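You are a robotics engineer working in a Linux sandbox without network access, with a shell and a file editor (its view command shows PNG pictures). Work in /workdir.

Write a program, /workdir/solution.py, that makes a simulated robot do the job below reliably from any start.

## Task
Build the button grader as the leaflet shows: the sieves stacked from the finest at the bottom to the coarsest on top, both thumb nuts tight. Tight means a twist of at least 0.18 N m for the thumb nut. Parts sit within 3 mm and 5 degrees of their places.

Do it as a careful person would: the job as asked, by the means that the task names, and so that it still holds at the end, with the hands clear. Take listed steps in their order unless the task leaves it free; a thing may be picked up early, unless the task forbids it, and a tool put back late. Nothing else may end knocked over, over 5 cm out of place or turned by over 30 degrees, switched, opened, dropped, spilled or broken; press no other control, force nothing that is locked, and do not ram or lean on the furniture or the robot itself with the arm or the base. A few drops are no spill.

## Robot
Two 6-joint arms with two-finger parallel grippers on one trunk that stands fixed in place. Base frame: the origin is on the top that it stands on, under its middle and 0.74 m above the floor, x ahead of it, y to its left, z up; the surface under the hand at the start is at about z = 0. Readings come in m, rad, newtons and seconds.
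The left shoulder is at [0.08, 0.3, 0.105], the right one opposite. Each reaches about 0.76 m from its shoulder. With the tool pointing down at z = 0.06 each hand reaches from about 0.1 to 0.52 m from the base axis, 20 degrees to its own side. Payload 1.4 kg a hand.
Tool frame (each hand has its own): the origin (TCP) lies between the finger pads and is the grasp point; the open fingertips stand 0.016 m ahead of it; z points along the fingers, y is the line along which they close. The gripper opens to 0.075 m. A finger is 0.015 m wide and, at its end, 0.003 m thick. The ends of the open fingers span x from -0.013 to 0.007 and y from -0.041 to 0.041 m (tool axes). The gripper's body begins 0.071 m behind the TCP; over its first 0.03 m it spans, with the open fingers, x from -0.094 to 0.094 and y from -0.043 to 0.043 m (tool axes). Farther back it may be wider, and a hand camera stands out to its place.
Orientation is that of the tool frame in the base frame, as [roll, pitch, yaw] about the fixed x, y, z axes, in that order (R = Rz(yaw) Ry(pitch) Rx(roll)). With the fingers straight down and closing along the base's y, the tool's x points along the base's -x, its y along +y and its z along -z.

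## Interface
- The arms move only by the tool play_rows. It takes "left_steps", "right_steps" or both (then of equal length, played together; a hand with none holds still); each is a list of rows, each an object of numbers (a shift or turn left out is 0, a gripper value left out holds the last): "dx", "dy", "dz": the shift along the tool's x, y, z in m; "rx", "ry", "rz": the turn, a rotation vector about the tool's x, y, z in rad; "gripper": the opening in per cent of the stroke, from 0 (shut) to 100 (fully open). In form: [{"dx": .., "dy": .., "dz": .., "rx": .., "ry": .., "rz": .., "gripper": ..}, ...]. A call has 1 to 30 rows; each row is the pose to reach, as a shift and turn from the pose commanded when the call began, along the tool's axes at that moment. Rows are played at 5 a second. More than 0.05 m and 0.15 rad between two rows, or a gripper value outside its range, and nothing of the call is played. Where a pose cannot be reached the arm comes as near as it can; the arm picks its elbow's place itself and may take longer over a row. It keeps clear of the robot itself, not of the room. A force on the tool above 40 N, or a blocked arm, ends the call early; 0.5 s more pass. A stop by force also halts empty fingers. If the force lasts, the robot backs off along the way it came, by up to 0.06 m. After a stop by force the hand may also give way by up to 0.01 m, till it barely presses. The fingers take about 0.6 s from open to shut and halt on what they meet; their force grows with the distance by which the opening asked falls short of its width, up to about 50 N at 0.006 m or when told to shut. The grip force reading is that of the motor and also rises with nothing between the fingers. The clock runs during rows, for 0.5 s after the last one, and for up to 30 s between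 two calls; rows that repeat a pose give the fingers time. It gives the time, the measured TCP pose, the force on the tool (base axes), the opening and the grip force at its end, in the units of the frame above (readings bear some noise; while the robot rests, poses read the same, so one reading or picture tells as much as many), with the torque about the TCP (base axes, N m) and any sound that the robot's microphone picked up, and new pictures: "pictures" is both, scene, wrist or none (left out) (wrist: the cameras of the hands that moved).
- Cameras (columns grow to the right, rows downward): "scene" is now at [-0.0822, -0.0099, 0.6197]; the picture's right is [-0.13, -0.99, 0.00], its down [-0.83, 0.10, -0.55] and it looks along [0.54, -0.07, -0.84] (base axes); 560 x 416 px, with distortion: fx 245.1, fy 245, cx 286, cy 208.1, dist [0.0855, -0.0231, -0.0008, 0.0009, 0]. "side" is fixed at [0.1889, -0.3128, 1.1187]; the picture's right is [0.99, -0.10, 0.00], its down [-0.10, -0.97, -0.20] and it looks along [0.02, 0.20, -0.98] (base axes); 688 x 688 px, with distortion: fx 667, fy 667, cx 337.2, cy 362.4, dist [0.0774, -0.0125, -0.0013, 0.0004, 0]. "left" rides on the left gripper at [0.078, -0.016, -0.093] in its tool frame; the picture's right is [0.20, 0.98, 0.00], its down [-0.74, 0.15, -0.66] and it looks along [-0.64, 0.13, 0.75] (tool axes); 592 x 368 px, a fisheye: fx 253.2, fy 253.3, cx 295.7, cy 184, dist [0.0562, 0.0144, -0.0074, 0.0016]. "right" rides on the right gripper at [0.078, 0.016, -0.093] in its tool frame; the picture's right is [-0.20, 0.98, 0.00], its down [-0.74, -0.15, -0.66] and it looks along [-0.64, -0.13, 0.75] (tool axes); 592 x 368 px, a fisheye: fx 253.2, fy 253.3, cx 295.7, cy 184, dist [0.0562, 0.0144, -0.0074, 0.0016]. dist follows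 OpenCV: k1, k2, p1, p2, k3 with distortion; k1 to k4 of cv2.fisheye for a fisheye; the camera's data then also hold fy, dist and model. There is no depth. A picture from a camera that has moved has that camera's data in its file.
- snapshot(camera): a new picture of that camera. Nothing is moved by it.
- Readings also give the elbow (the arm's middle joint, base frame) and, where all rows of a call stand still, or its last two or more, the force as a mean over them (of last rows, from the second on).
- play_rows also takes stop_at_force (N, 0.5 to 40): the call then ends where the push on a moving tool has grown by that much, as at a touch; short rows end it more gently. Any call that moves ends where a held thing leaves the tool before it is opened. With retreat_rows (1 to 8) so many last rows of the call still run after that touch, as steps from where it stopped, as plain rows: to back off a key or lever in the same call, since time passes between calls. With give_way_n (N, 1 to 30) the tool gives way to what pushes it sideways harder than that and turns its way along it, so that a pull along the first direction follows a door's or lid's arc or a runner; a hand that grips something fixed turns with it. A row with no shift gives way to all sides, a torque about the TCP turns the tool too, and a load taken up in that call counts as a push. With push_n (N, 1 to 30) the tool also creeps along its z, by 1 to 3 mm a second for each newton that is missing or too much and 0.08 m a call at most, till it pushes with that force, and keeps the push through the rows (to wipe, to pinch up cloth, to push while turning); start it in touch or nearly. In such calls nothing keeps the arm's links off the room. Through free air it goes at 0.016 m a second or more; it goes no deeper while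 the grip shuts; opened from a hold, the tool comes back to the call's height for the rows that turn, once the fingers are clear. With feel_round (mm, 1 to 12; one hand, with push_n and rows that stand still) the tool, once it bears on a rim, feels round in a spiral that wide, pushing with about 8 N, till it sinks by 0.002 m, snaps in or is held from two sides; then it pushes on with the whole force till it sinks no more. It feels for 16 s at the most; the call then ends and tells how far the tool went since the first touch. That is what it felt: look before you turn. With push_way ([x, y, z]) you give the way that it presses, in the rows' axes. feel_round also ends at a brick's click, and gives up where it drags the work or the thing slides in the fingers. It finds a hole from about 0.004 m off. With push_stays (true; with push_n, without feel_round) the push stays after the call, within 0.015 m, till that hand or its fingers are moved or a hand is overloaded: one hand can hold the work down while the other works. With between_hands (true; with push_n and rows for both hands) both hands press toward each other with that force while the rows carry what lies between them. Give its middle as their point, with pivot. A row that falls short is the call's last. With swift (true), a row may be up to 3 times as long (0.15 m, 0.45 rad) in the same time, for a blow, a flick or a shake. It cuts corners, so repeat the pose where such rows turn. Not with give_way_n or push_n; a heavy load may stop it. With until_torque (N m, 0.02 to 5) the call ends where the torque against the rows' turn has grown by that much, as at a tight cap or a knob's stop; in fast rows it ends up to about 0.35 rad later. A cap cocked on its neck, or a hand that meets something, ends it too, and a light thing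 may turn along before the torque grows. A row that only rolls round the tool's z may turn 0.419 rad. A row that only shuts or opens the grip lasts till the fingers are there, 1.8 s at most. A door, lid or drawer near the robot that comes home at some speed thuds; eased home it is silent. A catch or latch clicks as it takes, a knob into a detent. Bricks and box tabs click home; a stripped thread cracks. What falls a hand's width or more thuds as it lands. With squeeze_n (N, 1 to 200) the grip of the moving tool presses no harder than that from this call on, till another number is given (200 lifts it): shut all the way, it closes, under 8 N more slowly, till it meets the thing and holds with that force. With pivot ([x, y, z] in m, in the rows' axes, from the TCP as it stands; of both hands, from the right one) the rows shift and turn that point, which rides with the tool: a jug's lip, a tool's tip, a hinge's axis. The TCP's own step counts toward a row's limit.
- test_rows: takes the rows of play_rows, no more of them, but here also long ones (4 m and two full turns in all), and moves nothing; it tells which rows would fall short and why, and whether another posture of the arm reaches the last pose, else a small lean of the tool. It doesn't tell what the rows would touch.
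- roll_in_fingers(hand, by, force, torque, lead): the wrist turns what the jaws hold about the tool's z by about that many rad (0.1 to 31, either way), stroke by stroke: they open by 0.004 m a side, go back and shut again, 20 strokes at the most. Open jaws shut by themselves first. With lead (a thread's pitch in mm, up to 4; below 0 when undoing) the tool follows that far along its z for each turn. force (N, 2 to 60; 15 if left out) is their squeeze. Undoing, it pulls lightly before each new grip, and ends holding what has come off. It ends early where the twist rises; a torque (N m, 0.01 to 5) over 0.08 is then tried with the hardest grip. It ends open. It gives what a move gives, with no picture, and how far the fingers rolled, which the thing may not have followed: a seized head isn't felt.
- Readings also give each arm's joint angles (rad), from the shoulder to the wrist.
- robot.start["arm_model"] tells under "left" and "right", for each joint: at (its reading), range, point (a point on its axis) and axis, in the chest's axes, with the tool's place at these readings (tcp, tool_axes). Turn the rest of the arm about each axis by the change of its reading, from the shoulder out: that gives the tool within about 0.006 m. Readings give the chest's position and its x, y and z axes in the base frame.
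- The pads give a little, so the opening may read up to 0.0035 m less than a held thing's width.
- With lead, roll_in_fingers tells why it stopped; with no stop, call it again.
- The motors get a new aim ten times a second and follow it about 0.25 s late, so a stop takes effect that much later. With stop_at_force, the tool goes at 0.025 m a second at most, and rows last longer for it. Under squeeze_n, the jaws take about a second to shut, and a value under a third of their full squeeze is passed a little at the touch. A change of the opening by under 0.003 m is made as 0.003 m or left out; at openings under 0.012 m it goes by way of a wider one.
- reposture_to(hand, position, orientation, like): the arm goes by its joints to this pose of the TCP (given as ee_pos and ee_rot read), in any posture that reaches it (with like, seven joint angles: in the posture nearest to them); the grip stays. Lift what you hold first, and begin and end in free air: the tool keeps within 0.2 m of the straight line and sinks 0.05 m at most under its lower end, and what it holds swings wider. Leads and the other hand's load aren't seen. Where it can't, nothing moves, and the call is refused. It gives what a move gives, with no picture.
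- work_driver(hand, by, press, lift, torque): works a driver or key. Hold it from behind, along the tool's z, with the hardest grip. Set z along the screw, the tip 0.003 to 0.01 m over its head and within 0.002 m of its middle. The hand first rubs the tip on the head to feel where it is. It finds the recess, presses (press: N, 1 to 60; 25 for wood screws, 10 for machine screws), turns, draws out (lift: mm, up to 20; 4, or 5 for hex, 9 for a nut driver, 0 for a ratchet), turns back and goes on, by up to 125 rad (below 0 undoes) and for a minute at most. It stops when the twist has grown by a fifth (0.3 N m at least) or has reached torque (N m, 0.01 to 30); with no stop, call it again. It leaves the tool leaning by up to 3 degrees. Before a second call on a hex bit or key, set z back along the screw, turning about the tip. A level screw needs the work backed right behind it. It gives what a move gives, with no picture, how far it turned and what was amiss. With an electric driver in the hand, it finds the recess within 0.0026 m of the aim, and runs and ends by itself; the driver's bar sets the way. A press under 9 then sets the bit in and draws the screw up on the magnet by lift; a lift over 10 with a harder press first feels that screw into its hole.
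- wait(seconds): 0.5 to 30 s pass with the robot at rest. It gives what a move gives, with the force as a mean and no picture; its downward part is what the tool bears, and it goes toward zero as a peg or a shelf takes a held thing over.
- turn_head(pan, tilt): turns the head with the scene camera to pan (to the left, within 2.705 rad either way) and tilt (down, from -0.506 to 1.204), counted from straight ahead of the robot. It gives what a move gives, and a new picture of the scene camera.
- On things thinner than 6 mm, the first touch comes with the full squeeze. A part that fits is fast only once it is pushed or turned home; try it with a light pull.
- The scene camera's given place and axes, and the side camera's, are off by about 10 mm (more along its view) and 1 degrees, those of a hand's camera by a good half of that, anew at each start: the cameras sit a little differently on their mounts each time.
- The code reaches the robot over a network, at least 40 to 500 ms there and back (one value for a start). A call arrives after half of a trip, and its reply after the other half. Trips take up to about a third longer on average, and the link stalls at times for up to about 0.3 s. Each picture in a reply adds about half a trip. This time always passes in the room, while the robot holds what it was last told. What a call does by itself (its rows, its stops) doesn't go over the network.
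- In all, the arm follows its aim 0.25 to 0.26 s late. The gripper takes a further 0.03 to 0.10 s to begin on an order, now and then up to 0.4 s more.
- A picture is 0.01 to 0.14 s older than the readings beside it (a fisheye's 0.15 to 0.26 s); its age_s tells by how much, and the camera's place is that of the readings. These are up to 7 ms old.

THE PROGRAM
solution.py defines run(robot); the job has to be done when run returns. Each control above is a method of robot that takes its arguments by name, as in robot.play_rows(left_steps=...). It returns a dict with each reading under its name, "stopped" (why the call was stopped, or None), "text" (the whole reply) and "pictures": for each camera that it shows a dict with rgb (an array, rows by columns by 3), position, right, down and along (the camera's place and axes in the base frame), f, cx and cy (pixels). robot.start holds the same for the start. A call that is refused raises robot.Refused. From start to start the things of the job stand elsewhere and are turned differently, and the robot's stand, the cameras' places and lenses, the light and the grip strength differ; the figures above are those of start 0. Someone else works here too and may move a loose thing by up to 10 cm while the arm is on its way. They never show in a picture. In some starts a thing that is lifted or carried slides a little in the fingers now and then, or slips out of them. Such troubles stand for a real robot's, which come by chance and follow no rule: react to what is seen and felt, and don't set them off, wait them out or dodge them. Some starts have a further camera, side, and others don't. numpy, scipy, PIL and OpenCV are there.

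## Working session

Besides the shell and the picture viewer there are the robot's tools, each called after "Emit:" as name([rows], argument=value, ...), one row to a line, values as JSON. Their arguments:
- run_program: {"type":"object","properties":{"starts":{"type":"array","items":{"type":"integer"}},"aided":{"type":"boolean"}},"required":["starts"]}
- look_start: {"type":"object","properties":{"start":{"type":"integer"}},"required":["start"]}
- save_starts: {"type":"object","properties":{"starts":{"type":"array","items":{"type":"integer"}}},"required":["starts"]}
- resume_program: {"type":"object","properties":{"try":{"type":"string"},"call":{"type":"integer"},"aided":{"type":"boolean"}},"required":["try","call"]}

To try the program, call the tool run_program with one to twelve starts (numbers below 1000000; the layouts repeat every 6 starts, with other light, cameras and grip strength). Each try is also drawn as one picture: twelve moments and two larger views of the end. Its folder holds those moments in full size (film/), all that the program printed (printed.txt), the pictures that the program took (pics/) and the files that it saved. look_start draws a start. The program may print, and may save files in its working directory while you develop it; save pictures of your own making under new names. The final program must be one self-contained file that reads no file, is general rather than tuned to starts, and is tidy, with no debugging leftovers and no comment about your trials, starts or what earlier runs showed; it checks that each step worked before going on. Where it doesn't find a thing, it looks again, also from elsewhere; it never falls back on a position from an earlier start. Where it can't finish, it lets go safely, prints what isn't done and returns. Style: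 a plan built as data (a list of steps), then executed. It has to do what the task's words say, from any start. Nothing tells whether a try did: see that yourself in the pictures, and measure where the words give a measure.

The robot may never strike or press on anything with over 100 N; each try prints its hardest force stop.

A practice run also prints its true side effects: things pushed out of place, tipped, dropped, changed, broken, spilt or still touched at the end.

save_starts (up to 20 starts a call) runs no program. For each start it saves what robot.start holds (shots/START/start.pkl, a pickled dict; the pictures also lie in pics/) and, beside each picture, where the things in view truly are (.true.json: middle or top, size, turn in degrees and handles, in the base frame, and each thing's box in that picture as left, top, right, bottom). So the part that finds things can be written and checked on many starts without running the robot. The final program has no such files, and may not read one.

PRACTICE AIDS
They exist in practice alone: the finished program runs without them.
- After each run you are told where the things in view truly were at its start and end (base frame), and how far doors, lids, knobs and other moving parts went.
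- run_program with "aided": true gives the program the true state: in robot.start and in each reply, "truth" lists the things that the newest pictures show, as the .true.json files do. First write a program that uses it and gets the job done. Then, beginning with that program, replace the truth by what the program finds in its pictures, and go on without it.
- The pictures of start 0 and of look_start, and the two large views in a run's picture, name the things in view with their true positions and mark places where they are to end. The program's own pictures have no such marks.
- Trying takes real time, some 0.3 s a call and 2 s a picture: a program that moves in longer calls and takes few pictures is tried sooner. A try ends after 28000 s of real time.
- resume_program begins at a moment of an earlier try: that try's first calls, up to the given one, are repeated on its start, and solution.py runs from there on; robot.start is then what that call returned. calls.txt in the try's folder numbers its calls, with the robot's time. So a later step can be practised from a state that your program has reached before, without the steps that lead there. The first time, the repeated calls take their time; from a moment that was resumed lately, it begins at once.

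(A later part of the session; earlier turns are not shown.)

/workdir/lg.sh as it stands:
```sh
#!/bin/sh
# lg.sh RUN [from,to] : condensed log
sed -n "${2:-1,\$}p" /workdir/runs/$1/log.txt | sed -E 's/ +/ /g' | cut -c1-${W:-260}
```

Emit:
run_program(starts=[24,25,26,27,28,29,30,31,32,33,34,35], aided=true)

```text
start 24: the program ran to its end; ended at 2214 s after 1066 calls; force stops 0; side effects: none; picture: runs/030_start24/film.png
truly, at the start (base frame, m): grader base middle [0.27, -0.057, 0.118], turned -90.0 degrees; catch pan middle [0.182, -0.241, 0.013], turned -84.0 degrees; sieve middle [0.368, 0.26, 0.015], turned -117.0 degrees; sieve middle [0.212, -0.414, 0.015], turned -89.0 degrees; sieve middle [0.233, 0.13, 0.015], turned -99.0 degrees; sieve middle [0.381, -0.248, 0.015], turned -93.0 degrees; sieve middle [0.214, 0.289, 0.015], turned -74.0 degrees; sieve middle [0.368, 0.13, 0.015], turned -72.0 degrees; grader lid middle [0.383, -0.391, 0.014], turned -82.0 degrees; clamp bar middle [0.41, -0.058, 0.007], turned -95.0 degrees; rubber washer middle [0.391, 0.391, 0.005], turned -82.0 degrees; rubber washer middle [0.48, -0.417, 0.005], turned -75.0 degrees; thumb nut middle [0.273, 0.393, 0.009], turned -114.0 degrees; thumb nut middle [0.231, -0.505, 0.009], turned -110.0 degrees; leaflet middle [0.569, 0.242, 0.133], turned -88.0 degrees
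truly, at the end (base frame, m): grader base middle [0.269, -0.057, 0.118], turned -89.0 degrees; catch pan middle [0.269, -0.057, 0.022], turned -27.0 degrees; sieve middle [0.269, -0.057, 0.044], turned -156.0 degrees; sieve middle [0.269, -0.058, 0.068], turned 15.0 degrees; sieve middle [0.269, -0.058, 0.092], turned -112.0 degrees; sieve middle [0.269, -0.057, 0.116], turned -50.0 degrees; sieve middle [0.27, -0.057, 0.14], turned -147.0 degrees; sieve middle [0.269, -0.057, 0.164], turned -114.0 degrees; grader lid middle [0.269, -0.057, 0.187], turned -22.0 degrees; clamp bar middle [0.269, -0.057, 0.21], turned -89.0 degrees; rubber washer middle [0.267, 0.029, 0.221], turned -178.0 degrees; rubber washer middle [0.271, -0.142, 0.221], turned 15.0 degrees; thumb nut middle [0.268, 0.029, 0.235], turned 156.0 degrees; thumb nut middle [0.27, -0.143, 0.235], turned -23.0 degrees; leaflet middle [0.569, 0.242, 0.133], turned -88.0 degrees
truly, parts that move: light switch rocker turns from -7 (shut) to 7 (open) degrees: 7 at the start, 7 to 7 on the way, 7 at the end
[498] Trying to put the bar over the studs: the bar does not go over its stud.
[1066] The grader is built.
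[1066] END t=2214 pics=281 cpu=206 real=6722

start 25: the program ran to its end; ended at 1748 s after 983 calls; force stops 0; side effects: none; picture: runs/030_start25/film.png
truly, at the start (base frame, m): grader base middle [0.246, -0.065, 0.118], turned -96.0 degrees; catch pan middle [0.212, -0.249, 0.013], turned -85.0 degrees; sieve middle [0.369, 0.258, 0.015], turned -111.0 degrees; sieve middle [0.223, -0.397, 0.015], turned -115.0 degrees; sieve middle [0.206, 0.129, 0.015], turned -90.0 degrees; sieve middle [0.407, -0.262, 0.015], turned -88.0 degrees; sieve middle [0.216, 0.269, 0.015], turned -89.0 degrees; sieve middle [0.368, 0.13, 0.015], turned -72.0 degrees; grader lid middle [0.366, -0.397, 0.014], turned -89.0 degrees; clamp bar middle [0.409, -0.083, 0.007], turned -96.0 degrees; rubber washer middle [0.369, 0.392, 0.005], turned -63.0 degrees; rubber washer middle [0.317, -0.476, 0.005], turned -95.0 degrees; thumb nut middle [0.28, 0.367, 0.009], turned -84.0 degrees; thumb nut middle [0.195, -0.517, 0.009], turned -121.0 degrees; leaflet middle [0.554, 0.213, 0.133], turned -90.0 degrees
truly, at the end (base frame, m): grader base middle [0.246, -0.065, 0.118], turned -96.0 degrees; catch pan middle [0.245, -0.065, 0.022], turned -46.0 degrees; sieve middle [0.245, -0.065, 0.044], turned -149.0 degrees; sieve middle [0.244, -0.065, 0.068], turned -4.0 degrees; sieve middle [0.245, -0.065, 0.092], turned -111.0 degrees; sieve middle [0.245, -0.065, 0.116], turned -53.0 degrees; sieve middle [0.245, -0.065, 0.14], turned -155.0 degrees; sieve middle [0.245, -0.066, 0.164], turned -91.0 degrees; grader lid middle [0.245, -0.066, 0.187], turned -23.0 degrees; clamp bar middle [0.245, -0.065, 0.209], turned -96.0 degrees; rubber washer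 middle [0.254, 0.021, 0.221], turned -157.0 degrees; rubber washer middle [0.238, -0.151, 0.221], turned -4.0 degrees; thumb nut middle [0.254, 0.021, 0.235], turned -148.0 degrees; thumb nut middle [0.237, -0.15, 0.235], turned -10.0 degrees; leaflet middle [0.554, 0.213, 0.133], turned -90.0 degrees
truly, parts that move: light switch rocker turns from -7 (shut) to 7 (open) degrees: 7 at the start, 7 to 7 on the way, 7 at the end
[375] Trying to put the bar over the studs: the bar is no longer seen in the fingers.
[983] The grader is built.
[983] END t=1748 pics=227 cpu=177 real=5714

start 26: the program ran to its end; ended at 2249 s after 1349 calls; force stops 0; side effects: none; picture: runs/030_start26/film.png
truly, at the start (base frame, m): grader base middle [0.281, -0.058, 0.118], turned -89.0 degrees; catch pan middle [0.191, -0.259, 0.013], turned -67.0 degrees; sieve middle [0.368, 0.26, 0.015], turned -117.0 degrees; sieve middle [0.21, -0.407, 0.015], turned -95.0 degrees; sieve middle [0.217, 0.121, 0.015], turned -95.0 degrees; sieve middle [0.413, -0.253, 0.015], turned -77.0 degrees; sieve middle [0.18, 0.249, 0.015], turned -80.0 degrees; sieve middle [0.368, 0.13, 0.015], turned -72.0 degrees; grader lid middle [0.394, -0.392, 0.014], turned -94.0 degrees; clamp bar middle [0.446, -0.055, 0.007], turned -77.0 degrees; rubber washer middle [0.346, 0.388, 0.005], turned -84.0 degrees; rubber washer middle [0.492, -0.457, 0.005], turned -102.0 degrees; thumb nut middle [0.248, 0.367, 0.009], turned -75.0 degrees; thumb nut middle [0.304, -0.5, 0.009], turned -120.0 degrees; leaflet middle [0.576, 0.311, 0.133], turned -90.0 degrees
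truly, at the end (base frame, m): grader base middle [0.279, -0.058, 0.118], turned -90.0 degrees; catch pan middle [0.279, -0.057, 0.022], turned -15.0 degrees; sieve middle [0.278, -0.057, 0.044], turned -144.0 degrees; sieve middle [0.278, -0.057, 0.068], turned 21.0 degrees; sieve middle [0.278, -0.058, 0.092], turned -95.0 degrees; sieve middle [0.278, -0.058, 0.116], turned -33.0 degrees; sieve middle [0.278, -0.057, 0.14], turned -141.0 degrees; sieve middle [0.277, -0.056, 0.164], turned -106.0 degrees; grader lid middle [0.277, -0.056, 0.187], turned -35.0 degrees; clamp bar middle [0.279, -0.057, 0.209], turned -90.0 degrees; rubber washer middle [0.279, 0.029, 0.221], turned -179.0 degrees; rubber washer middle [0.279, -0.143, 0.221], turned -3.0 degrees; thumb nut middle [0.28, 0.028, 0.235], turned -149.0 degrees; thumb nut middle [0.279, -0.144, 0.235], turned -39.0 degrees; leaflet middle [0.576, 0.311, 0.133], turned -90.0 degrees
truly, parts that move: light switch rocker turns from -7 (shut) to 7 (open) degrees: 7 at the start, 7 to 7 on the way, 7 at the end
[105] Trying to set the pan into the ring: the pan cannot be lined up with its place.
[161] Trying to stack the yellow sieve: the yellow is no longer seen in the fingers.
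[720] Trying to put the bar over the studs: the bar does not go over its stud.
[1349] The grader is built.
[1349] END t=2249 pics=358 cpu=260 real=7098

start 27: the program ran to its end; ended at 1970 s after 956 calls; force stops 0; side effects: none; picture: runs/030_start27/film.png
truly, at the start (base frame, m): grader base middle [0.235, -0.069, 0.118], turned -93.0 degrees; catch pan middle [0.207, -0.255, 0.013], turned -96.0 degrees; sieve middle [0.368, 0.26, 0.015], turned -117.0 degrees; sieve middle [0.21, -0.388, 0.015], turned -101.0 degrees; sieve middle [0.233, 0.13, 0.015], turned -99.0 degrees; sieve middle [0.505, -0.119, 0.015], turned -107.0 degrees; sieve middle [0.219, 0.296, 0.015], turned -76.0 degrees; sieve middle [0.373, 0.131, 0.015], turned -76.0 degrees; grader lid middle [0.37, -0.364, 0.014], turned -63.0 degrees; clamp bar middle [0.383, -0.15, 0.007], turned -91.0 degrees; rubber washer middle [0.383, 0.36, 0.005], turned -91.0 degrees; rubber washer middle [0.523, -0.388, 0.005], turned -124.0 degrees; thumb nut middle [0.326, 0.399, 0.009], turned -83.0 degrees; thumb nut middle [0.2, -0.483, 0.009], turned -76.0 degrees; leaflet middle [0.556, 0.263, 0.133], turned -90.0 degrees
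truly, at the end (base frame, m): grader base middle [0.234, -0.069, 0.118], turned -93.0 degrees; catch pan middle [0.234, -0.068, 0.022], turned -57.0 degrees; sieve middle [0.233, -0.068, 0.044], turned -165.0 degrees; sieve middle [0.233, -0.069, 0.068], turned -3.0 degrees; sieve middle [0.234, -0.068, 0.092], turned -102.0 degrees; sieve middle [0.234, -0.068, 0.116], turned -81.0 degrees; sieve middle [0.235, -0.068, 0.14], turned -154.0 degrees; sieve middle [0.234, -0.068, 0.164], turned -110.0 degrees; grader lid middle [0.234, -0.068, 0.187], turned 5.0 degrees; clamp bar middle [0.235, -0.069, 0.209], turned -94.0 degrees; rubber washer middle [0.24, 0.017, 0.221], turned -167.0 degrees; rubber washer middle [0.229, -0.155, 0.221], turned -33.0 degrees; thumb nut middle [0.239, 0.017, 0.235], turned -156.0 degrees; thumb nut middle [0.229, -0.155, 0.235], turned 54.0 degrees; leaflet middle [0.556, 0.263, 0.133], turned -90.0 degrees
truly, parts that move: light switch rocker turns from -7 (shut) to 7 (open) degrees: 7 at the start, 7 to 7 on the way, 7 at the end
[956] The grader is built.
[956] END t=1970 pics=225 cpu=178 real=6249

start 28: the program ran to its end; ended at 2209 s after 1126 calls; force stops 0; side effects: none; picture: runs/030_start28/film.png
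truly, at the start (base frame, m): grader base middle [0.327, 0.084, 0.118], turned -82.0 degrees; catch pan middle [0.145, 0.019, 0.013], turned -97.0 degrees; sieve middle [0.418, 0.41, 0.015], turned -117.0 degrees; sieve middle [0.171, -0.245, 0.015], turned -90.0 degrees; sieve middle [0.281, 0.279, 0.015], turned -88.0 degrees; sieve middle [0.49, -0.094, 0.015], turned -74.0 degrees; sieve middle [0.199, 0.406, 0.015], turned -82.0 degrees; sieve middle [0.418, 0.28, 0.015], turned -72.0 degrees; grader lid middle [0.427, -0.231, 0.014], turned -98.0 degrees; clamp bar middle [0.453, 0.088, 0.007], turned -92.0 degrees; rubber washer middle [0.361, 0.558, 0.005], turned -116.0 degrees; rubber washer middle [0.325, -0.284, 0.005], turned -111.0 degrees; thumb nut middle [0.263, 0.511, 0.009], turned -121.0 degrees; thumb nut middle [0.245, -0.355, 0.009], turned -121.0 degrees; leaflet middle [0.615, 0.366, 0.133], turned -94.0 degrees
truly, at the end (base frame, m): grader base middle [0.328, 0.084, 0.118], turned -82.0 degrees; catch pan middle [0.327, 0.084, 0.022], turned -85.0 degrees; sieve middle [0.327, 0.085, 0.044], turned 148.0 degrees; sieve middle [0.327, 0.085, 0.068], turned -21.0 degrees; sieve middle [0.327, 0.084, 0.092], turned -76.0 degrees; sieve middle [0.326, 0.084, 0.116], turned -37.0 degrees; sieve middle [0.326, 0.084, 0.14], turned 169.0 degrees; sieve middle [0.326, 0.084, 0.164], turned -105.0 degrees; grader lid middle [0.326, 0.084, 0.187], turned -44.0 degrees; clamp bar middle [0.327, 0.084, 0.21], turned -82.0 degrees; rubber washer middle [0.316, 0.169, 0.221], turned 128.0 degrees; rubber washer middle [0.339, -0.001, 0.221], turned -31.0 degrees; thumb nut middle [0.316, 0.17, 0.235], turned -169.0 degrees; thumb nut middle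 [0.34, -0.001, 0.235], turned -22.0 degrees; leaflet middle [0.615, 0.366, 0.133], turned -94.0 degrees
truly, parts that move: light switch rocker turns from -7 (shut) to 7 (open) degrees: 7 at the start, 7 to 7 on the way, 7 at the end
[42] Trying to set the pan into the ring: the pan is no longer where it was.
[1126] The grader is built.
[1126] END t=2208 pics=273 cpu=211 real=7249

start 29: the program ran to its end; ended at 2169 s after 1003 calls; force stops 0; side effects: none; picture: runs/030_start29/film.png
truly, at the start (base frame, m): grader base middle [0.282, -0.072, 0.118], turned -91.0 degrees; catch pan middle [0.248, -0.253, 0.013], turned -96.0 degrees; sieve middle [0.368, 0.26, 0.015], turned -117.0 degrees; sieve middle [0.212, -0.4, 0.015], turned -100.0 degrees; sieve middle [0.228, 0.121, 0.015], turned -87.0 degrees; sieve middle [0.426, -0.24, 0.015], turned -75.0 degrees; sieve middle [0.224, 0.295, 0.015], turned -91.0 degrees; sieve middle [0.368, 0.13, 0.015], turned -72.0 degrees; grader lid middle [0.398, -0.384, 0.014], turned -72.0 degrees; clamp bar middle [0.398, -0.06, 0.007], turned -90.0 degrees; rubber washer middle [0.345, 0.406, 0.005], turned -60.0 degrees; rubber washer middle [0.394, -0.494, 0.005], turned -129.0 degrees; thumb nut middle [0.28, 0.383, 0.009], turned -71.0 degrees; thumb nut middle [0.315, -0.502, 0.009], turned -75.0 degrees; leaflet middle [0.548, 0.197, 0.133], turned -90.0 degrees
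truly, at the end (base frame, m): grader base middle [0.282, -0.072, 0.118], turned -91.0 degrees; catch pan middle [0.282, -0.073, 0.022], turned -115.0 degrees; sieve middle [0.281, -0.073, 0.044], turned -151.0 degrees; sieve middle [0.281, -0.073, 0.068], turned 0.0 degrees; sieve middle [0.281, -0.072, 0.092], turned -87.0 degrees; sieve middle [0.281, -0.071, 0.116], turned -49.0 degrees; sieve middle [0.281, -0.072, 0.14], turned -170.0 degrees; sieve middle [0.281, -0.071, 0.164], turned -99.0 degrees; grader lid middle [0.282, -0.071, 0.187], turned -14.0 degrees; clamp bar middle [0.282, -0.072, 0.209], turned -91.0 degrees; rubber washer middle [0.283, 0.014, 0.221], turned -153.0 degrees; rubber washer middle [0.28, -0.158, 0.221], turned -30.0 degrees; thumb nut middle [0.284, 0.014, 0.235], turned -148.0 degrees; thumb nut middle [0.281, -0.158, 0.235], turned 8.0 degrees; leaflet middle [0.548, 0.197, 0.133], turned -90.0 degrees
truly, parts that move: light switch rocker turns from -7 (shut) to 7 (open) degrees: 7 at the start, 7 to 7 on the way, 7 at the end
[1003] The grader is built.
[1003] END t=2169 pics=246 cpu=194 real=6728

start 30: the program ran to its end; ended at 2793 s after 1660 calls; force stops 0; side effects: none; picture: runs/030_start30/film.png
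truly, at the start (base frame, m): grader base middle [0.27, -0.057, 0.118], turned -90.0 degrees; catch pan middle [0.182, -0.241, 0.013], turned -84.0 degrees; sieve middle [0.368, 0.26, 0.015], turned -117.0 degrees; sieve middle [0.212, -0.414, 0.015], turned -89.0 degrees; sieve middle [0.233, 0.13, 0.015], turned -99.0 degrees; sieve middle [0.381, -0.248, 0.015], turned -93.0 degrees; sieve middle [0.214, 0.289, 0.015], turned -74.0 degrees; sieve middle [0.368, 0.13, 0.015], turned -72.0 degrees; grader lid middle [0.383, -0.391, 0.014], turned -82.0 degrees; clamp bar middle [0.41, -0.058, 0.007], turned -95.0 degrees; rubber washer middle [0.391, 0.391, 0.005], turned -82.0 degrees; rubber washer middle [0.48, -0.417, 0.005], turned -75.0 degrees; thumb nut middle [0.273, 0.393, 0.009], turned -114.0 degrees; thumb nut middle [0.231, -0.505, 0.009], turned -110.0 degrees; leaflet middle [0.569, 0.242, 0.133], turned -88.0 degrees
truly, at the end (base frame, m): grader base middle [0.269, -0.057, 0.118], turned -89.0 degrees; catch pan middle [0.269, -0.057, 0.022], turned -27.0 degrees; sieve middle [0.268, -0.057, 0.044], turned -145.0 degrees; sieve middle [0.268, -0.058, 0.068], turned 14.0 degrees; sieve middle [0.268, -0.057, 0.092], turned -113.0 degrees; sieve middle [0.268, -0.057, 0.116], turned -51.0 degrees; sieve middle [0.268, -0.057, 0.14], turned -147.0 degrees; sieve middle [0.268, -0.056, 0.164], turned -102.0 degrees; grader lid middle [0.268, -0.056, 0.187], turned -22.0 degrees; clamp bar middle [0.269, -0.057, 0.21], turned -89.0 degrees; rubber washer middle [0.267, 0.029, 0.221], turned -170.0 degrees; rubber washer middle [0.271, -0.143, 0.221], turned 24.0 degrees; thumb nut middle [0.268, 0.029, 0.235], turned 160.0 degrees; thumb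 nut middle [0.271, -0.143, 0.235], turned -52.0 degrees; leaflet middle [0.569, 0.242, 0.133], turned -88.0 degrees
truly, parts that move: light switch rocker turns from -7 (shut) to 7 (open) degrees: 7 at the start, 7 to 7 on the way, 7 at the end
[143] Trying to stack the yellow sieve: the yellow cannot be lined up with its place.
[258] Trying to stack the blue sieve: the blue is no longer where it was.
[602] Trying to put the bar over the studs: the bar does not go over its stud.
[791] Trying to put the bar over the studs: the bar does not go over its stud.
[923] Trying to put the bar over the studs: the bar does not go over its stud.
[1660] The grader is built.
[1660] END t=2793 pics=515 cpu=393 real=8202

start 31: the program ran to its end; ended at 2037 s after 970 calls; force stops 0; side effects: none; picture: runs/030_start31/film.png
truly, at the start (base frame, m): grader base middle [0.246, -0.065, 0.118], turned -96.0 degrees; catch pan middle [0.212, -0.249, 0.013], turned -85.0 degrees; sieve middle [0.369, 0.258, 0.015], turned -111.0 degrees; sieve middle [0.223, -0.397, 0.015], turned -115.0 degrees; sieve middle [0.206, 0.129, 0.015], turned -90.0 degrees; sieve middle [0.407, -0.262, 0.015], turned -88.0 degrees; sieve middle [0.216, 0.269, 0.015], turned -89.0 degrees; sieve middle [0.368, 0.13, 0.015], turned -72.0 degrees; grader lid middle [0.366, -0.397, 0.014], turned -89.0 degrees; clamp bar middle [0.409, -0.083, 0.007], turned -96.0 degrees; rubber washer middle [0.369, 0.392, 0.005], turned -63.0 degrees; rubber washer middle [0.317, -0.476, 0.005], turned -95.0 degrees; thumb nut middle [0.28, 0.367, 0.009], turned -84.0 degrees; thumb nut middle [0.195, -0.517, 0.009], turned -121.0 degrees; leaflet middle [0.554, 0.213, 0.133],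 turned -90.0 degrees
truly, at the end (base frame, m): grader base middle [0.246, -0.065, 0.118], turned -96.0 degrees; catch pan middle [0.246, -0.066, 0.022], turned -46.0 degrees; sieve middle [0.245, -0.066, 0.044], turned -147.0 degrees; sieve middle [0.244, -0.065, 0.068], turned -5.0 degrees; sieve middle [0.244, -0.065, 0.092], turned -112.0 degrees; sieve middle [0.244, -0.065, 0.116], turned -52.0 degrees; sieve middle [0.243, -0.065, 0.14], turned -157.0 degrees; sieve middle [0.243, -0.065, 0.164], turned -92.0 degrees; grader lid middle [0.244, -0.064, 0.187], turned -22.0 degrees; clamp bar middle [0.246, -0.065, 0.209], turned -96.0 degrees; rubber washer middle [0.255, 0.02, 0.221], turned -158.0 degrees; rubber washer middle [0.238, -0.151, 0.221], turned -6.0 degrees; thumb nut middle [0.255, 0.021, 0.235], turned -152.0 degrees; thumb nut middle [0.237, -0.151, 0.235], turned -9.0 degrees; leaflet middle [0.554, 0.213, 0.133], turned -90.0 degrees
truly, parts that move: light switch rocker turns from -7 (shut) to 7 (open) degrees: 7 at the start, 7 to 7 on the way, 7 at the end
[970] The grader is built.
[970] END t=2036 pics=232 cpu=187 real=6616

start 32: the program ran to its end; ended at 2275 s after 1196 calls; force stops 0; side effects: none; picture: runs/030_start32/film.png
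truly, at the start (base frame, m): grader base middle [0.281, -0.058, 0.118], turned -89.0 degrees; catch pan middle [0.191, -0.259, 0.013], turned -67.0 degrees; sieve middle [0.368, 0.26, 0.015], turned -117.0 degrees; sieve middle [0.21, -0.407, 0.015], turned -95.0 degrees; sieve middle [0.217, 0.121, 0.015], turned -95.0 degrees; sieve middle [0.413, -0.253, 0.015], turned -77.0 degrees; sieve middle [0.18, 0.249, 0.015], turned -80.0 degrees; sieve middle [0.368, 0.13, 0.015], turned -72.0 degrees; grader lid middle [0.394, -0.392, 0.014], turned -94.0 degrees; clamp bar middle [0.446, -0.055, 0.007], turned -77.0 degrees; rubber washer middle [0.346, 0.388, 0.005], turned -84.0 degrees; rubber washer middle [0.492, -0.457, 0.005], turned -102.0 degrees; thumb nut middle [0.248, 0.367, 0.009], turned -75.0 degrees; thumb nut middle [0.304, -0.5, 0.009], turned -120.0 degrees; leaflet middle [0.576, 0.311, 0.133], turned -90.0 degrees
truly, at the end (base frame, m): grader base middle [0.28, -0.058, 0.118], turned -89.0 degrees; catch pan middle [0.28, -0.057, 0.022], turned -9.0 degrees; sieve middle [0.279, -0.057, 0.044], turned -161.0 degrees; sieve middle [0.279, -0.057, 0.068], turned 25.0 degrees; sieve middle [0.279, -0.056, 0.092], turned -60.0 degrees; sieve middle [0.279, -0.056, 0.116], turned -32.0 degrees; sieve middle [0.279, -0.056, 0.14], turned -153.0 degrees; sieve middle [0.28, -0.057, 0.164], turned -100.0 degrees; grader lid middle [0.28, -0.057, 0.187], turned -34.0 degrees; clamp bar middle [0.28, -0.057, 0.21], turned -90.0 degrees; rubber washer middle [0.28, 0.029, 0.221], turned -179.0 degrees; rubber washer middle [0.281, -0.143, 0.221], turned -9.0 degrees; thumb nut middle [0.28, 0.028, 0.235], turned -148.0 degrees; thumb nut middle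 [0.281, -0.144, 0.235], turned -27.0 degrees; leaflet middle [0.576, 0.311, 0.133], turned -90.0 degrees
truly, parts that move: light switch rocker turns from -7 (shut) to 7 (open) degrees: 7 at the start, 7 to 7 on the way, 7 at the end
[204] Trying to stack the white sieve: the white cannot be lined up with its place.
[608] Trying to put the bar over the studs: the bar does not go over its stud.
[1196] The grader is built.
[1196] END t=2275 pics=312 cpu=236 real=7395

start 33: the program ran to its end; ended at 1939 s after 976 calls; force stops 0; side effects: none; picture: runs/030_start33/film.png
truly, at the start (base frame, m): grader base middle [0.235, -0.069, 0.118], turned -93.0 degrees; catch pan middle [0.207, -0.255, 0.013], turned -96.0 degrees; sieve middle [0.368, 0.26, 0.015], turned -117.0 degrees; sieve middle [0.21, -0.388, 0.015], turned -101.0 degrees; sieve middle [0.233, 0.13, 0.015], turned -99.0 degrees; sieve middle [0.505, -0.119, 0.015], turned -107.0 degrees; sieve middle [0.219, 0.296, 0.015], turned -76.0 degrees; sieve middle [0.373, 0.131, 0.015], turned -76.0 degrees; grader lid middle [0.37, -0.364, 0.014], turned -63.0 degrees; clamp bar middle [0.383, -0.15, 0.007], turned -91.0 degrees; rubber washer middle [0.383, 0.36, 0.005], turned -91.0 degrees; rubber washer middle [0.523, -0.388, 0.005], turned -124.0 degrees; thumb nut middle [0.326, 0.399, 0.009], turned -83.0 degrees; thumb nut middle [0.2, -0.483, 0.009], turned -76.0 degrees; leaflet middle [0.556, 0.263, 0.133], turned -90.0 degrees
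truly, at the end (base frame, m): grader base middle [0.234, -0.07, 0.118], turned -94.0 degrees; catch pan middle [0.233, -0.07, 0.022], turned -57.0 degrees; sieve middle [0.232, -0.069, 0.044], turned -165.0 degrees; sieve middle [0.232, -0.069, 0.068], turned -3.0 degrees; sieve middle [0.233, -0.069, 0.092], turned -98.0 degrees; sieve middle [0.233, -0.069, 0.116], turned -87.0 degrees; sieve middle [0.233, -0.069, 0.14], turned -171.0 degrees; sieve middle [0.234, -0.069, 0.164], turned -107.0 degrees; grader lid middle [0.234, -0.07, 0.187], turned 5.0 degrees; clamp bar middle [0.233, -0.07, 0.209], turned -94.0 degrees; rubber washer middle [0.239, 0.016, 0.221], turned 174.0 degrees; rubber washer middle [0.227, -0.156, 0.221], turned -37.0 degrees; thumb nut middle [0.24, 0.016, 0.235], turned -149.0 degrees; thumb nut middle [0.227, -0.156, 0.235], turned 54.0 degrees; leaflet middle [0.556, 0.263, 0.133], turned -90.0 degrees
truly, parts that move: light switch rocker turns from -7 (shut) to 7 (open) degrees: 7 at the start, 7 to 7 on the way, 7 at the end
[976] The grader is built.
[976] END t=1939 pics=232 cpu=188 real=6279

start 34: the program ran to its end; ended at 1997 s after 1137 calls; force stops 0; side effects: none; picture: runs/030_start34/film.png
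truly, at the start (base frame, m): grader base middle [0.327, 0.084, 0.118], turned -82.0 degrees; catch pan middle [0.145, 0.019, 0.013], turned -97.0 degrees; sieve middle [0.418, 0.41, 0.015], turned -117.0 degrees; sieve middle [0.171, -0.245, 0.015], turned -90.0 degrees; sieve middle [0.281, 0.279, 0.015], turned -88.0 degrees; sieve middle [0.49, -0.094, 0.015], turned -74.0 degrees; sieve middle [0.199, 0.406, 0.015], turned -82.0 degrees; sieve middle [0.418, 0.28, 0.015], turned -72.0 degrees; grader lid middle [0.427, -0.231, 0.014], turned -98.0 degrees; clamp bar middle [0.453, 0.088, 0.007], turned -92.0 degrees; rubber washer middle [0.361, 0.558, 0.005], turned -116.0 degrees; rubber washer middle [0.325, -0.284, 0.005], turned -111.0 degrees; thumb nut middle [0.263, 0.511, 0.009], turned -121.0 degrees; thumb nut middle [0.245, -0.355, 0.009], turned -121.0 degrees; leaflet middle [0.615, 0.366, 0.133], turned -94.0 degrees
truly, at the end (base frame, m): grader base middle [0.327, 0.084, 0.118], turned -82.0 degrees; catch pan middle [0.327, 0.084, 0.022], turned -69.0 degrees; sieve middle [0.326, 0.084, 0.044], turned 150.0 degrees; sieve middle [0.326, 0.084, 0.068], turned -23.0 degrees; sieve middle [0.327, 0.084, 0.092], turned -77.0 degrees; sieve middle [0.327, 0.084, 0.116], turned -38.0 degrees; sieve middle [0.327, 0.084, 0.14], turned -178.0 degrees; sieve middle [0.326, 0.084, 0.164], turned -108.0 degrees; grader lid middle [0.326, 0.084, 0.187], turned -60.0 degrees; clamp bar middle [0.327, 0.085, 0.209], turned -82.0 degrees; rubber washer middle [0.316, 0.17, 0.221], turned 140.0 degrees; rubber washer middle [0.339, -0.001, 0.221], turned -26.0 degrees; thumb nut middle [0.316, 0.169, 0.235], turned -172.0 degrees; thumb nut middle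 [0.339, -0.001, 0.235], turned -21.0 degrees; leaflet middle [0.615, 0.366, 0.133], turned -94.0 degrees
truly, parts that move: light switch rocker turns from -7 (shut) to 7 (open) degrees: 7 at the start, 7 to 7 on the way, 7 at the end
[136] Trying to stack the yellow sieve: the yellow does not sit right.
[1137] The grader is built.
[1137] END t=1997 pics=281 cpu=215 real=6437

start 35: the program ran to its end; ended at 1935 s after 1005 calls; force stops 0; side effects: none; picture: runs/030_start35/film.png
truly, at the start (base frame, m): grader base middle [0.282, -0.072, 0.118], turned -91.0 degrees; catch pan middle [0.248, -0.253, 0.013], turned -96.0 degrees; sieve middle [0.368, 0.26, 0.015], turned -117.0 degrees; sieve middle [0.212, -0.4, 0.015], turned -100.0 degrees; sieve middle [0.228, 0.121, 0.015], turned -87.0 degrees; sieve middle [0.426, -0.24, 0.015], turned -75.0 degrees; sieve middle [0.224, 0.295, 0.015], turned -91.0 degrees; sieve middle [0.368, 0.13, 0.015], turned -72.0 degrees; grader lid middle [0.398, -0.384, 0.014], turned -72.0 degrees; clamp bar middle [0.398, -0.06, 0.007], turned -90.0 degrees; rubber washer middle [0.345, 0.406, 0.005], turned -60.0 degrees; rubber washer middle [0.394, -0.494, 0.005], turned -129.0 degrees; thumb nut middle [0.28, 0.383, 0.009], turned -71.0 degrees; thumb nut middle [0.315, -0.502, 0.009], turned -75.0 degrees; leaflet middle [0.548, 0.197, 0.133], turned -90.0 degrees
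truly, at the end (base frame, m): grader base middle [0.282, -0.072, 0.118], turned -92.0 degrees; catch pan middle [0.283, -0.072, 0.022], turned -115.0 degrees; sieve middle [0.282, -0.072, 0.044], turned -145.0 degrees; sieve middle [0.282, -0.073, 0.068], turned 0.0 degrees; sieve middle [0.282, -0.072, 0.092], turned -87.0 degrees; sieve middle [0.282, -0.072, 0.116], turned -49.0 degrees; sieve middle [0.282, -0.071, 0.14], turned -152.0 degrees; sieve middle [0.282, -0.072, 0.164], turned -101.0 degrees; grader lid middle [0.283, -0.072, 0.187], turned -14.0 degrees; clamp bar middle [0.283, -0.072, 0.209], turned -92.0 degrees; rubber washer middle [0.286, 0.014, 0.221], turned -151.0 degrees; rubber washer middle [0.279, -0.158, 0.221], turned -63.0 degrees; thumb nut middle [0.286, 0.014, 0.235], turned -147.0 degrees; thumb nut middle [0.279, -0.158, 0.235], turned 3.0 degrees; leaflet middle [0.548, 0.197, 0.133], turned -90.0 degrees
truly, parts that move: light switch rocker turns from -7 (shut) to 7 (open) degrees: 7 at the start, 7 to 7 on the way, 7 at the end
[256] Trying to stack the orange sieve: the orange is no longer where it was.
[1005] The grader is built.
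[1005] END t=1934 pics=251 cpu=196 real=6137
```

```bash
cd /workdir
for s in 24 25 26 27 28 29 30 31 32 33 34 35; do echo "== $s: $(grep -E 'STEP (11|12) ' runs/030_start$s/log.txt | cut -d' ' -f1 | tr '\n' ' ') tried: $(awk '/STEP 11/{f=1} /STEP 12/{f=0} f' runs/030_start$s/log.txt | grep -c 'tried 6.0')"; done; W=200 ./lg.sh 030_start24 | awk '/STEP 11/{f=1} /STEP 12/{f=0} f' | cut -c1-200 | head -120
```

```text
== 24: [343 [563  tried: 9
== 25: [363 [429  tried: 1
== 26: [524 [805  tried: 10
== 27: [358 [404  tried: 1
== 28: [467 [509  tried: 1
== 29: [396 [444  tried: 1
== 30: [399 [1098  tried: 28
== 31: [360 [416  tried: 2
== 32: [457 [690  tried: 10
== 33: [367 [412  tried: 1
== 34: [506 [550  tried: 1
== 35: [401 [454  tried: 1
[343 652s] STEP 11 put the bar over the studs t=652 pics=85 cpu=74 real=1433
[343 652s] chose 4.34 left 140.0 [-28.1 0.0 17.4 0.0 0.0 0.0]
[347 665s] look left base:0.72 yellow:0.52 blue:0.56 bar:1.00 | base [1.7 0.2 0.4] tilt 0.1/0 yaw 0.8; bar [ 1.6 1.1 -0.2] tilt 0.1/0 yaw 0.8;
[350 670s] look left base:0.72 green:0.58 bar:0.99 right washer:0.32 | base [1.6 0.1 0.4] tilt 0.1/0 yaw 0.8; bar [ 1.8 2.5 -0.2] tilt 0.1/0 yaw 0.9;
[353 674s] look left base:0.72 bar:0.98 right washer:0.28 | base [ 1.6 -0.0 0.4] tilt 0.1/0 yaw 0.8; bar [ 1.8 3.3 -0.2] tilt 0.1/0 yaw 1.0;
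[358 682s] look left base:0.74 yellow:0.59 bar:0.81 | bar [1.2 2.1 0.4] tilt 2.4/2 yaw 0.5; base [1.6 0.1 0.4] tilt 0.1/0 yaw 0.8;
[361 690s] look left red:0.47 bar:0.79 | bar [ 1.3 -1.4 -0.3] tilt 0.1/0 yaw 0.3; base [1.8 0.1 0.4] tilt 0.1/0 yaw 0.8;
[364 699s] look right base:0.94 | bar [ 2.1 -1.1 -0.3] tilt 0.1/0 yaw 0.3; base [2.1 0.3 0.4] tilt 0.1/0 yaw 0.8;
[368 704s] look left right orange:0.56 bar:1.00 base:0.96 | bar [ 1.7 0.2 -0.8] tilt 0.4/0 yaw 0.8; base [2.0 0.4 0.4] tilt 0.1/0 yaw 0.7;
[368 704s] hover [-0.4 3.5 -0.1 0.3 0.2 -0.0]
[373 711s] look left right orange:0.47 bar:1.00 base:0.96 | bar [ 2.0 -0.2 -0.8] tilt 0.7/1 yaw 0.0; base [1.8 0.4 0.4] tilt 0.1/0 yaw 0.7;
[373 711s] hover [-0.7 -0.5 0.9 0.1 -0.6 -0.3]
[377 716s] look left right orange:0.54 bar:1.00 base:0.94 | bar [ 2.3 0.6 -0.7] tilt 0.6/1 yaw -0.1; base [1.7 0.5 0.4] tilt 0.1/0 yaw 0.7;
[377 716s] hover [-0.1 -0.2 0.8 0.1 -0.6 -0.2]
[381 722s] look left right orange:0.56 red:0.56 bar:1.00 base:0.95 | bar [ 2.6 -0.0 -0.6] tilt 1.0/1 yaw -0.1; base [1.7 0.5 0.4] tilt 0.1/0 yaw 0.7;
[381 722s] tried 6.0 2.55 [-0.0, 1.8, -0.2, 0.1, -0.2, -0.1]
[386 728s] look left right orange:0.50 bar:0.98 base:0.98 | bar [ 2.4 0.4 -0.7] tilt 0.7/1 yaw -0.2; base [1.5 0.6 0.4] tilt 0.1/0 yaw 0.6;
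[386 728s] hover [ 1.2 -1.5 2.8 0.2 -0.7 -0.2]
[391 735s] look left right orange:0.47 bar:0.93 base:0.92 | bar [ 2.0 0.5 -1.0] tilt 0.5/1 yaw 0.6; base [1.5 0.5 0.4] tilt 0.1/0 yaw 0.6;
[391 735s] hover [ 3.1 -3.7 -2.9 -0.6 0.2 0.0]
[395 740s] look left right orange:0.56 bar:0.99 base:0.94 | bar [ 2.2 0.1 -0.9] tilt 0.6/1 yaw 0.9; base [1.5 0.5 0.4] tilt 0.1/0 yaw 0.6;
[395 740s] hover [ 2.5 -3.0 -6.0 -0.5 0.5 -0.2]
[399 744s] look left right orange:0.55 bar:1.00 base:0.94 | bar [ 2.2 0.4 -0.6] tilt 0.1/1 yaw -0.1; base [1.5 0.6 0.4] tilt 0.1/0 yaw 0.6;
[399 744s] hover [-1.6 1.6 -0.3 -0.1 -0.1 -0.2]
[404 752s] look left right orange:0.52 bar:1.00 base:0.95 | bar [ 1.9 0.9 -0.7] tilt 0.2/1 yaw 0.6; base [1.5 0.7 0.4] tilt 0.1/0 yaw 0.6;
[404 752s] hover [-0.3 1.1 -0.2 0.0 -0.2 0.1]
[409 758s] look left right orange:0.55 bar:1.00 base:0.95 | bar [ 1.4 0.5 -1.0] tilt 0.4/1 yaw 0.7; base [1.4 0.7 0.4] tilt 0.1/0 yaw 0.6;
[409 758s] hover [ 0.3 0.4 0.1 -0.1 -0.4 -0.1]
[413 764s] look left right orange:0.52 red:0.60 bar:0.99 base:0.97 | bar [ 1.7 0.8 -0.2] tilt 1.1/1 yaw 0.7; base [1.4 0.8 0.4] tilt 0.1/0 yaw 0.6;
[413 764s] tried 6.0 0.21 [-0.1, 1.4, 0.0, 0.0, -0.1, -0.0]
[418 770s] look left right bar:1.00 base:0.96 | bar [ 2.1 0.1 -0.0] tilt 0.3/1 yaw 0.7; base [1.5 0.8 0.4] tilt 0.1/0 yaw 0.6;
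[418 770s] hover [ 3.8 -3.5 -1.9 -0.4 -0.1 -0.0]
[422 775s] look left right orange:0.50 red:0.57 bar:1.00 base:0.95 | bar [ 1.9 0.1 -0.9] tilt 1.0/2 yaw -0.1; base [1.5 0.7 0.4] tilt 0.1/0 yaw 0.6;
[422 775s] hover [ 0.9 -2.7 -7.0 -0.8 0.8 -0.3]
[426 780s] look left right orange:0.47 red:0.52 bar:0.99 base:0.96 | bar [ 2.1 0.7 -0.4] tilt 0.4/1 yaw 0.8; base [1.4 0.7 0.4] tilt 0.1/0 yaw 0.6;
[426 780s] hover [-2.1 1.1 1.5 0.2 -0.3 -0.2]
[431 787s] look left right bar:0.98 base:0.97 | bar [ 2.2 0.8 -0.9] tilt 0.8/0 yaw 0.6; base [1.4 0.8 0.4] tilt 0.1/0 yaw 0.6;
[431 787s] hover [ 0.8 -0.9 1.0 0.6 -0.4 0.0]
[435 792s] look left right bar:1.00 base:0.97 | bar [ 2.4 0.4 -0.3] tilt 0.6/0 yaw 0.5; base [1.4 0.8 0.4] tilt 0.1/0 yaw 0.6;
[435 792s] hover [ 0.4 -0.2 0.4 0.4 -0.3 0.1]
[439 798s] look left right orange:0.45 bar:0.96 base:0.98 | bar [ 1.7 -0.1 -0.8] tilt 1.2/1 yaw 0.5; base [1.5 0.8 0.4] tilt 0.1/0 yaw 0.6;
[439 798s] tried 6.0 1.07 [-0.2, 1.6, 0.2, -0.3, -0.1, 0.0]
[444 804s] look left right bar:0.98 base:0.96 | bar [ 1.6 -0.0 -0.5] tilt 0.7/1 yaw 0.8; base [1.5 0.9 0.4] tilt 0.1/0 yaw 0.6;
[444 804s] hover [ 2.1 -0.8 2.6 -0.0 -0.7 -0.2]
[448 810s] look left right orange:0.57 bar:1.00 base:0.96 | bar [ 1.7 0.3 -0.4] tilt 0.8/2 yaw 0.7; base [1.5 0.8 0.4] tilt 0.1/0 yaw 0.6;
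[448 810s] hover [ 0.0 -0.1 -0.5 -0.8 -0.3 -0.1]
[452 815s] look left right orange:0.45 bar:0.98 base:0.97 | bar [ 1.8 0.6 -0.6] tilt 0.9/1 yaw 0.8; base [1.5 0.8 0.4] tilt 0.1/0 yaw 0.6;
[452 815s] tried 6.0 0.56 [-0.1, 1.7, -0.0, -0.0, -0.0, -0.1]
[457 822s] look left right red:0.54 bar:1.00 base:0.96 | bar [ 2.6 0.2 -0.3] tilt 0.3/1 yaw 1.0; base [1.5 0.8 0.4] tilt 0.1/0 yaw 0.6;
[457 822s] hover [-0.6 -0.9 0.5 -0.1 -0.3 -0.4]
[461 827s] look left right bar:1.00 base:0.96 | bar [ 2.5 0.4 -0.6] tilt 0.0/1 yaw 0.5; base [1.6 0.8 0.4] tilt 0.1/0 yaw 0.6;
[461 827s] hover [ 0.4 0.2 -0.3 -0.1 0.1 0.1]
[465 832s] look left right bar:0.96 base:0.95 | bar [ 1.9 0.6 -0.1] tilt 0.5/1 yaw 0.5; base [1.5 0.8 0.4] tilt 0.1/0 yaw 0.6;
[465 832s] tried 6.0 1.27 [-0.2, 1.8, 0.0, -0.0, 0.0, 0.0]
[470 839s] look left right orange:0.59 bar:1.00 base:0.96 | bar [ 2.5 0.7 -0.4] tilt 0.3/1 yaw 0.9; base [1.5 0.9 0.4] tilt 0.1/0 yaw 0.6;
[470 839s] hover [ 0.2 0.7 0.5 -0.1 -0.3 -0.3]
[474 845s] look left right orange:0.48 bar:1.00 base:0.96 | bar [ 2.6 -0.2 -0.6] tilt 0.7/1 yaw 0.8; base [1.5 0.8 0.4] tilt 0.1/0 yaw 0.6;
[474 845s] tried 6.0 0.21 [0.0, 1.9, 0.7, -0.9, 0.5, 0.4]
[479 851s] look left right orange:0.47 red:0.60 bar:1.00 base:0.97 | bar [ 2.2 0.4 -0.6] tilt 0.4/1 yaw 0.1; base [1.5 0.7 0.4] tilt 0.1/0 yaw 0.6;
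[479 851s] hover [-0.2 -1.0 -1.3 -0.6 -0.1 -0.5]
[484 858s] look left right orange:0.52 red:0.57 bar:0.99 base:0.96 | bar [ 2.1 -0.2 -0.8] tilt 0.4/1 yaw 0.5; base [1.5 0.7 0.4] tilt 0.1/0 yaw 0.6;
[484 858s] hover [ 0.9 -0.4 -1.1 -0.6 0.0 0.1]
[489 865s] look left right orange:0.47 bar:1.00 base:0.96 | bar [ 2.1 0.5 -1.0] tilt 0.5/1 yaw 0.8; base [1.4 0.8 0.4] tilt 0.1/0 yaw 0.6;
[489 865s] hover [-0.0 -0.2 -0.9 -0.6 -0.0 -0.2]
[493 870s] look left right orange:0.52 red:0.60 bar:1.00 base:0.95 | bar [ 2.5 0.5 -0.8] tilt 0.8/1 yaw 0.7; base [1.4 0.8 0.4] tilt 0.1/0 yaw 0.6;
[493 870s] tried 6.0 -0.71 [-0.1, 1.6, -0.1, 0.0, -0.1, -0.2]
[497 876s] look left right orange:0.48 bar:1.00 base:0.95 | bar [ 2.0 0.6 -0.6] tilt 1.4/1 yaw 0.8; base [1.4 0.8 0.4] tilt 0.1/0 yaw 0.6;
[497 876s] tried 11.0 -2.77 [-0.0, 2.6, 0.0, -0.3, -0.1, -0.2]
[498 880s] Trying to put the bar over the studs: the bar does not go over its stud.
[504 901s] chose 4.34 left 140.0 [-48.1 0.0 17.4 0.0 0.0 0.0]
[507 905s] look left base:0.76 yellow:0.55 white:0.58 blue:0.57 orange:0.59 bar:1.00 | base [1.2 0.7 0.4] tilt 0.1/0 yaw 0.6; bar [ 1.3 2.6 -0.0] tilt 0.0/0 yaw 0.7;
[510 909s] look left base:0.61 bar:0.99 right washer:0.04 | base [1.1 0.6 0.4] tilt 0.1/0 yaw 0.7; bar [ 0.9 4.0 -0.1] tilt 0.0/0 yaw 0.8;
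[513 914s] look left base:0.65 bar:0.88 right washer:0.02 | base [1.2 0.7 0.4] tilt 0.1/0 yaw 0.6; bar [ 0.8 4.7 -0.1] tilt 0.1/0 yaw 1.1;
[519 924s] look left base:0.75 blue:0.48 orange:0.58 bar:0.86 | bar [0.6 3.5 0.3] tilt 1.5/1 yaw 0.2; base [1.2 0.7 0.4] tilt 0.1/0 yaw 0.7;
[522 931s] look left base:0.89 orange:0.48 red:0.57 bar:0.85 | bar [0.9 0.6 0.3] tilt 0.6/0 yaw 0.7; base [1.3 1.2 0.4] tilt 0.1/0 yaw 0.7;
[525 940s] look right base:0.96 | bar [1.3 0.7 0.1] tilt 0.6/0 yaw 0.7; base [1.5 1.2 0.4] tilt 0.1/0 yaw 0.6;
[529 945s] look left right base:0.98 orange:0.51 bar:1.00 | bar [ 1.7 0.5 -0.5] tilt 0.7/0 yaw 0.0; base [1.6 1.1 0.4] tilt 0.1/0 yaw 0.6;
[529 945s] hover [-1.1 1.0 2.6 0.4 -0.4 -0.4]
[534 952s] look left right base:0.99 orange:0.50 bar:0.94 | bar [2.1 0.3 0.1] tilt 0.5/1 yaw 0.8; base [1.7 1.0 0.4] tilt 0.1/0 yaw 0.7;
[534 952s] hover [-0.3 0.0 0.1 0.3 -0.3 -0.1]
[538 958s] look left right base:1.00 orange:0.53 bar:1.00 | bar [ 1.4 0.6 -0.7] tilt 1.4/1 yaw 0.7; base [1.8 1.0 0.4] tilt 0.1/0 yaw 0.6;
[538 958s] tried 6.0 -0.49 [-0.2, 1.5, 0.0, -0.1, -0.2, -0.1]
[543 964s] look left right base:0.99 orange:0.50 bar:0.98 | bar [ 1.6 0.1 -0.3] tilt 0.4/1 yaw 0.6; base [1.9 0.9 0.4] tilt 0.1/0 yaw 0.6;
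[543 964s] hover [ 1.6 -1.3 -0.6 0.2 -0.1 0.0]
[548 971s] look left right base:0.98 orange:0.48 bar:0.99 | bar [ 2.4 0.2 -0.6] tilt 0.2/1 yaw 0.8; base [1.9 0.9 0.4] tilt 0.1/0 yaw 0.6;
[548 971s] hover [-0.0 -0.6 -1.3 -0.3 0.1 -0.2]
[552 976s] look left right base:0.97 orange:0.57 bar:1.00 | bar [ 2.1 0.3 -0.6] tilt 1.2/1 yaw 0.7; base [1.9 0.9 0.4] tilt 0.1/0 yaw 0.6;
[552 976s] tried 6.0 -5.35 [0.0, 0.4, 0.7, 0.8, -0.1, -0.2]
[556 982s] look left right base:0.99 orange:0.55 bar:1.00 | bar [ 2.2 0.1 -0.0] tilt 1.4/1 yaw 0.8; base [1.9 0.8 0.4] tilt 0.1/0 yaw 0.7;
[556 982s] tried 11.0 -7.58 [-0.1, 1.4, 0.3, 1.0, -0.2, -0.2]
[561 992s] look left right base:0.95 white:0.46 blue:0.45 bar:0.98 | base [2.1 0.9 0.4] tilt 0.1/0 yaw 0.7; bar [ 1.2 0.4 -0.4] tilt 0.7/0 yaw 0.4;
[561 992s] sits [-0.5 0.2 0.4] 0.54 0.91 0.98
```

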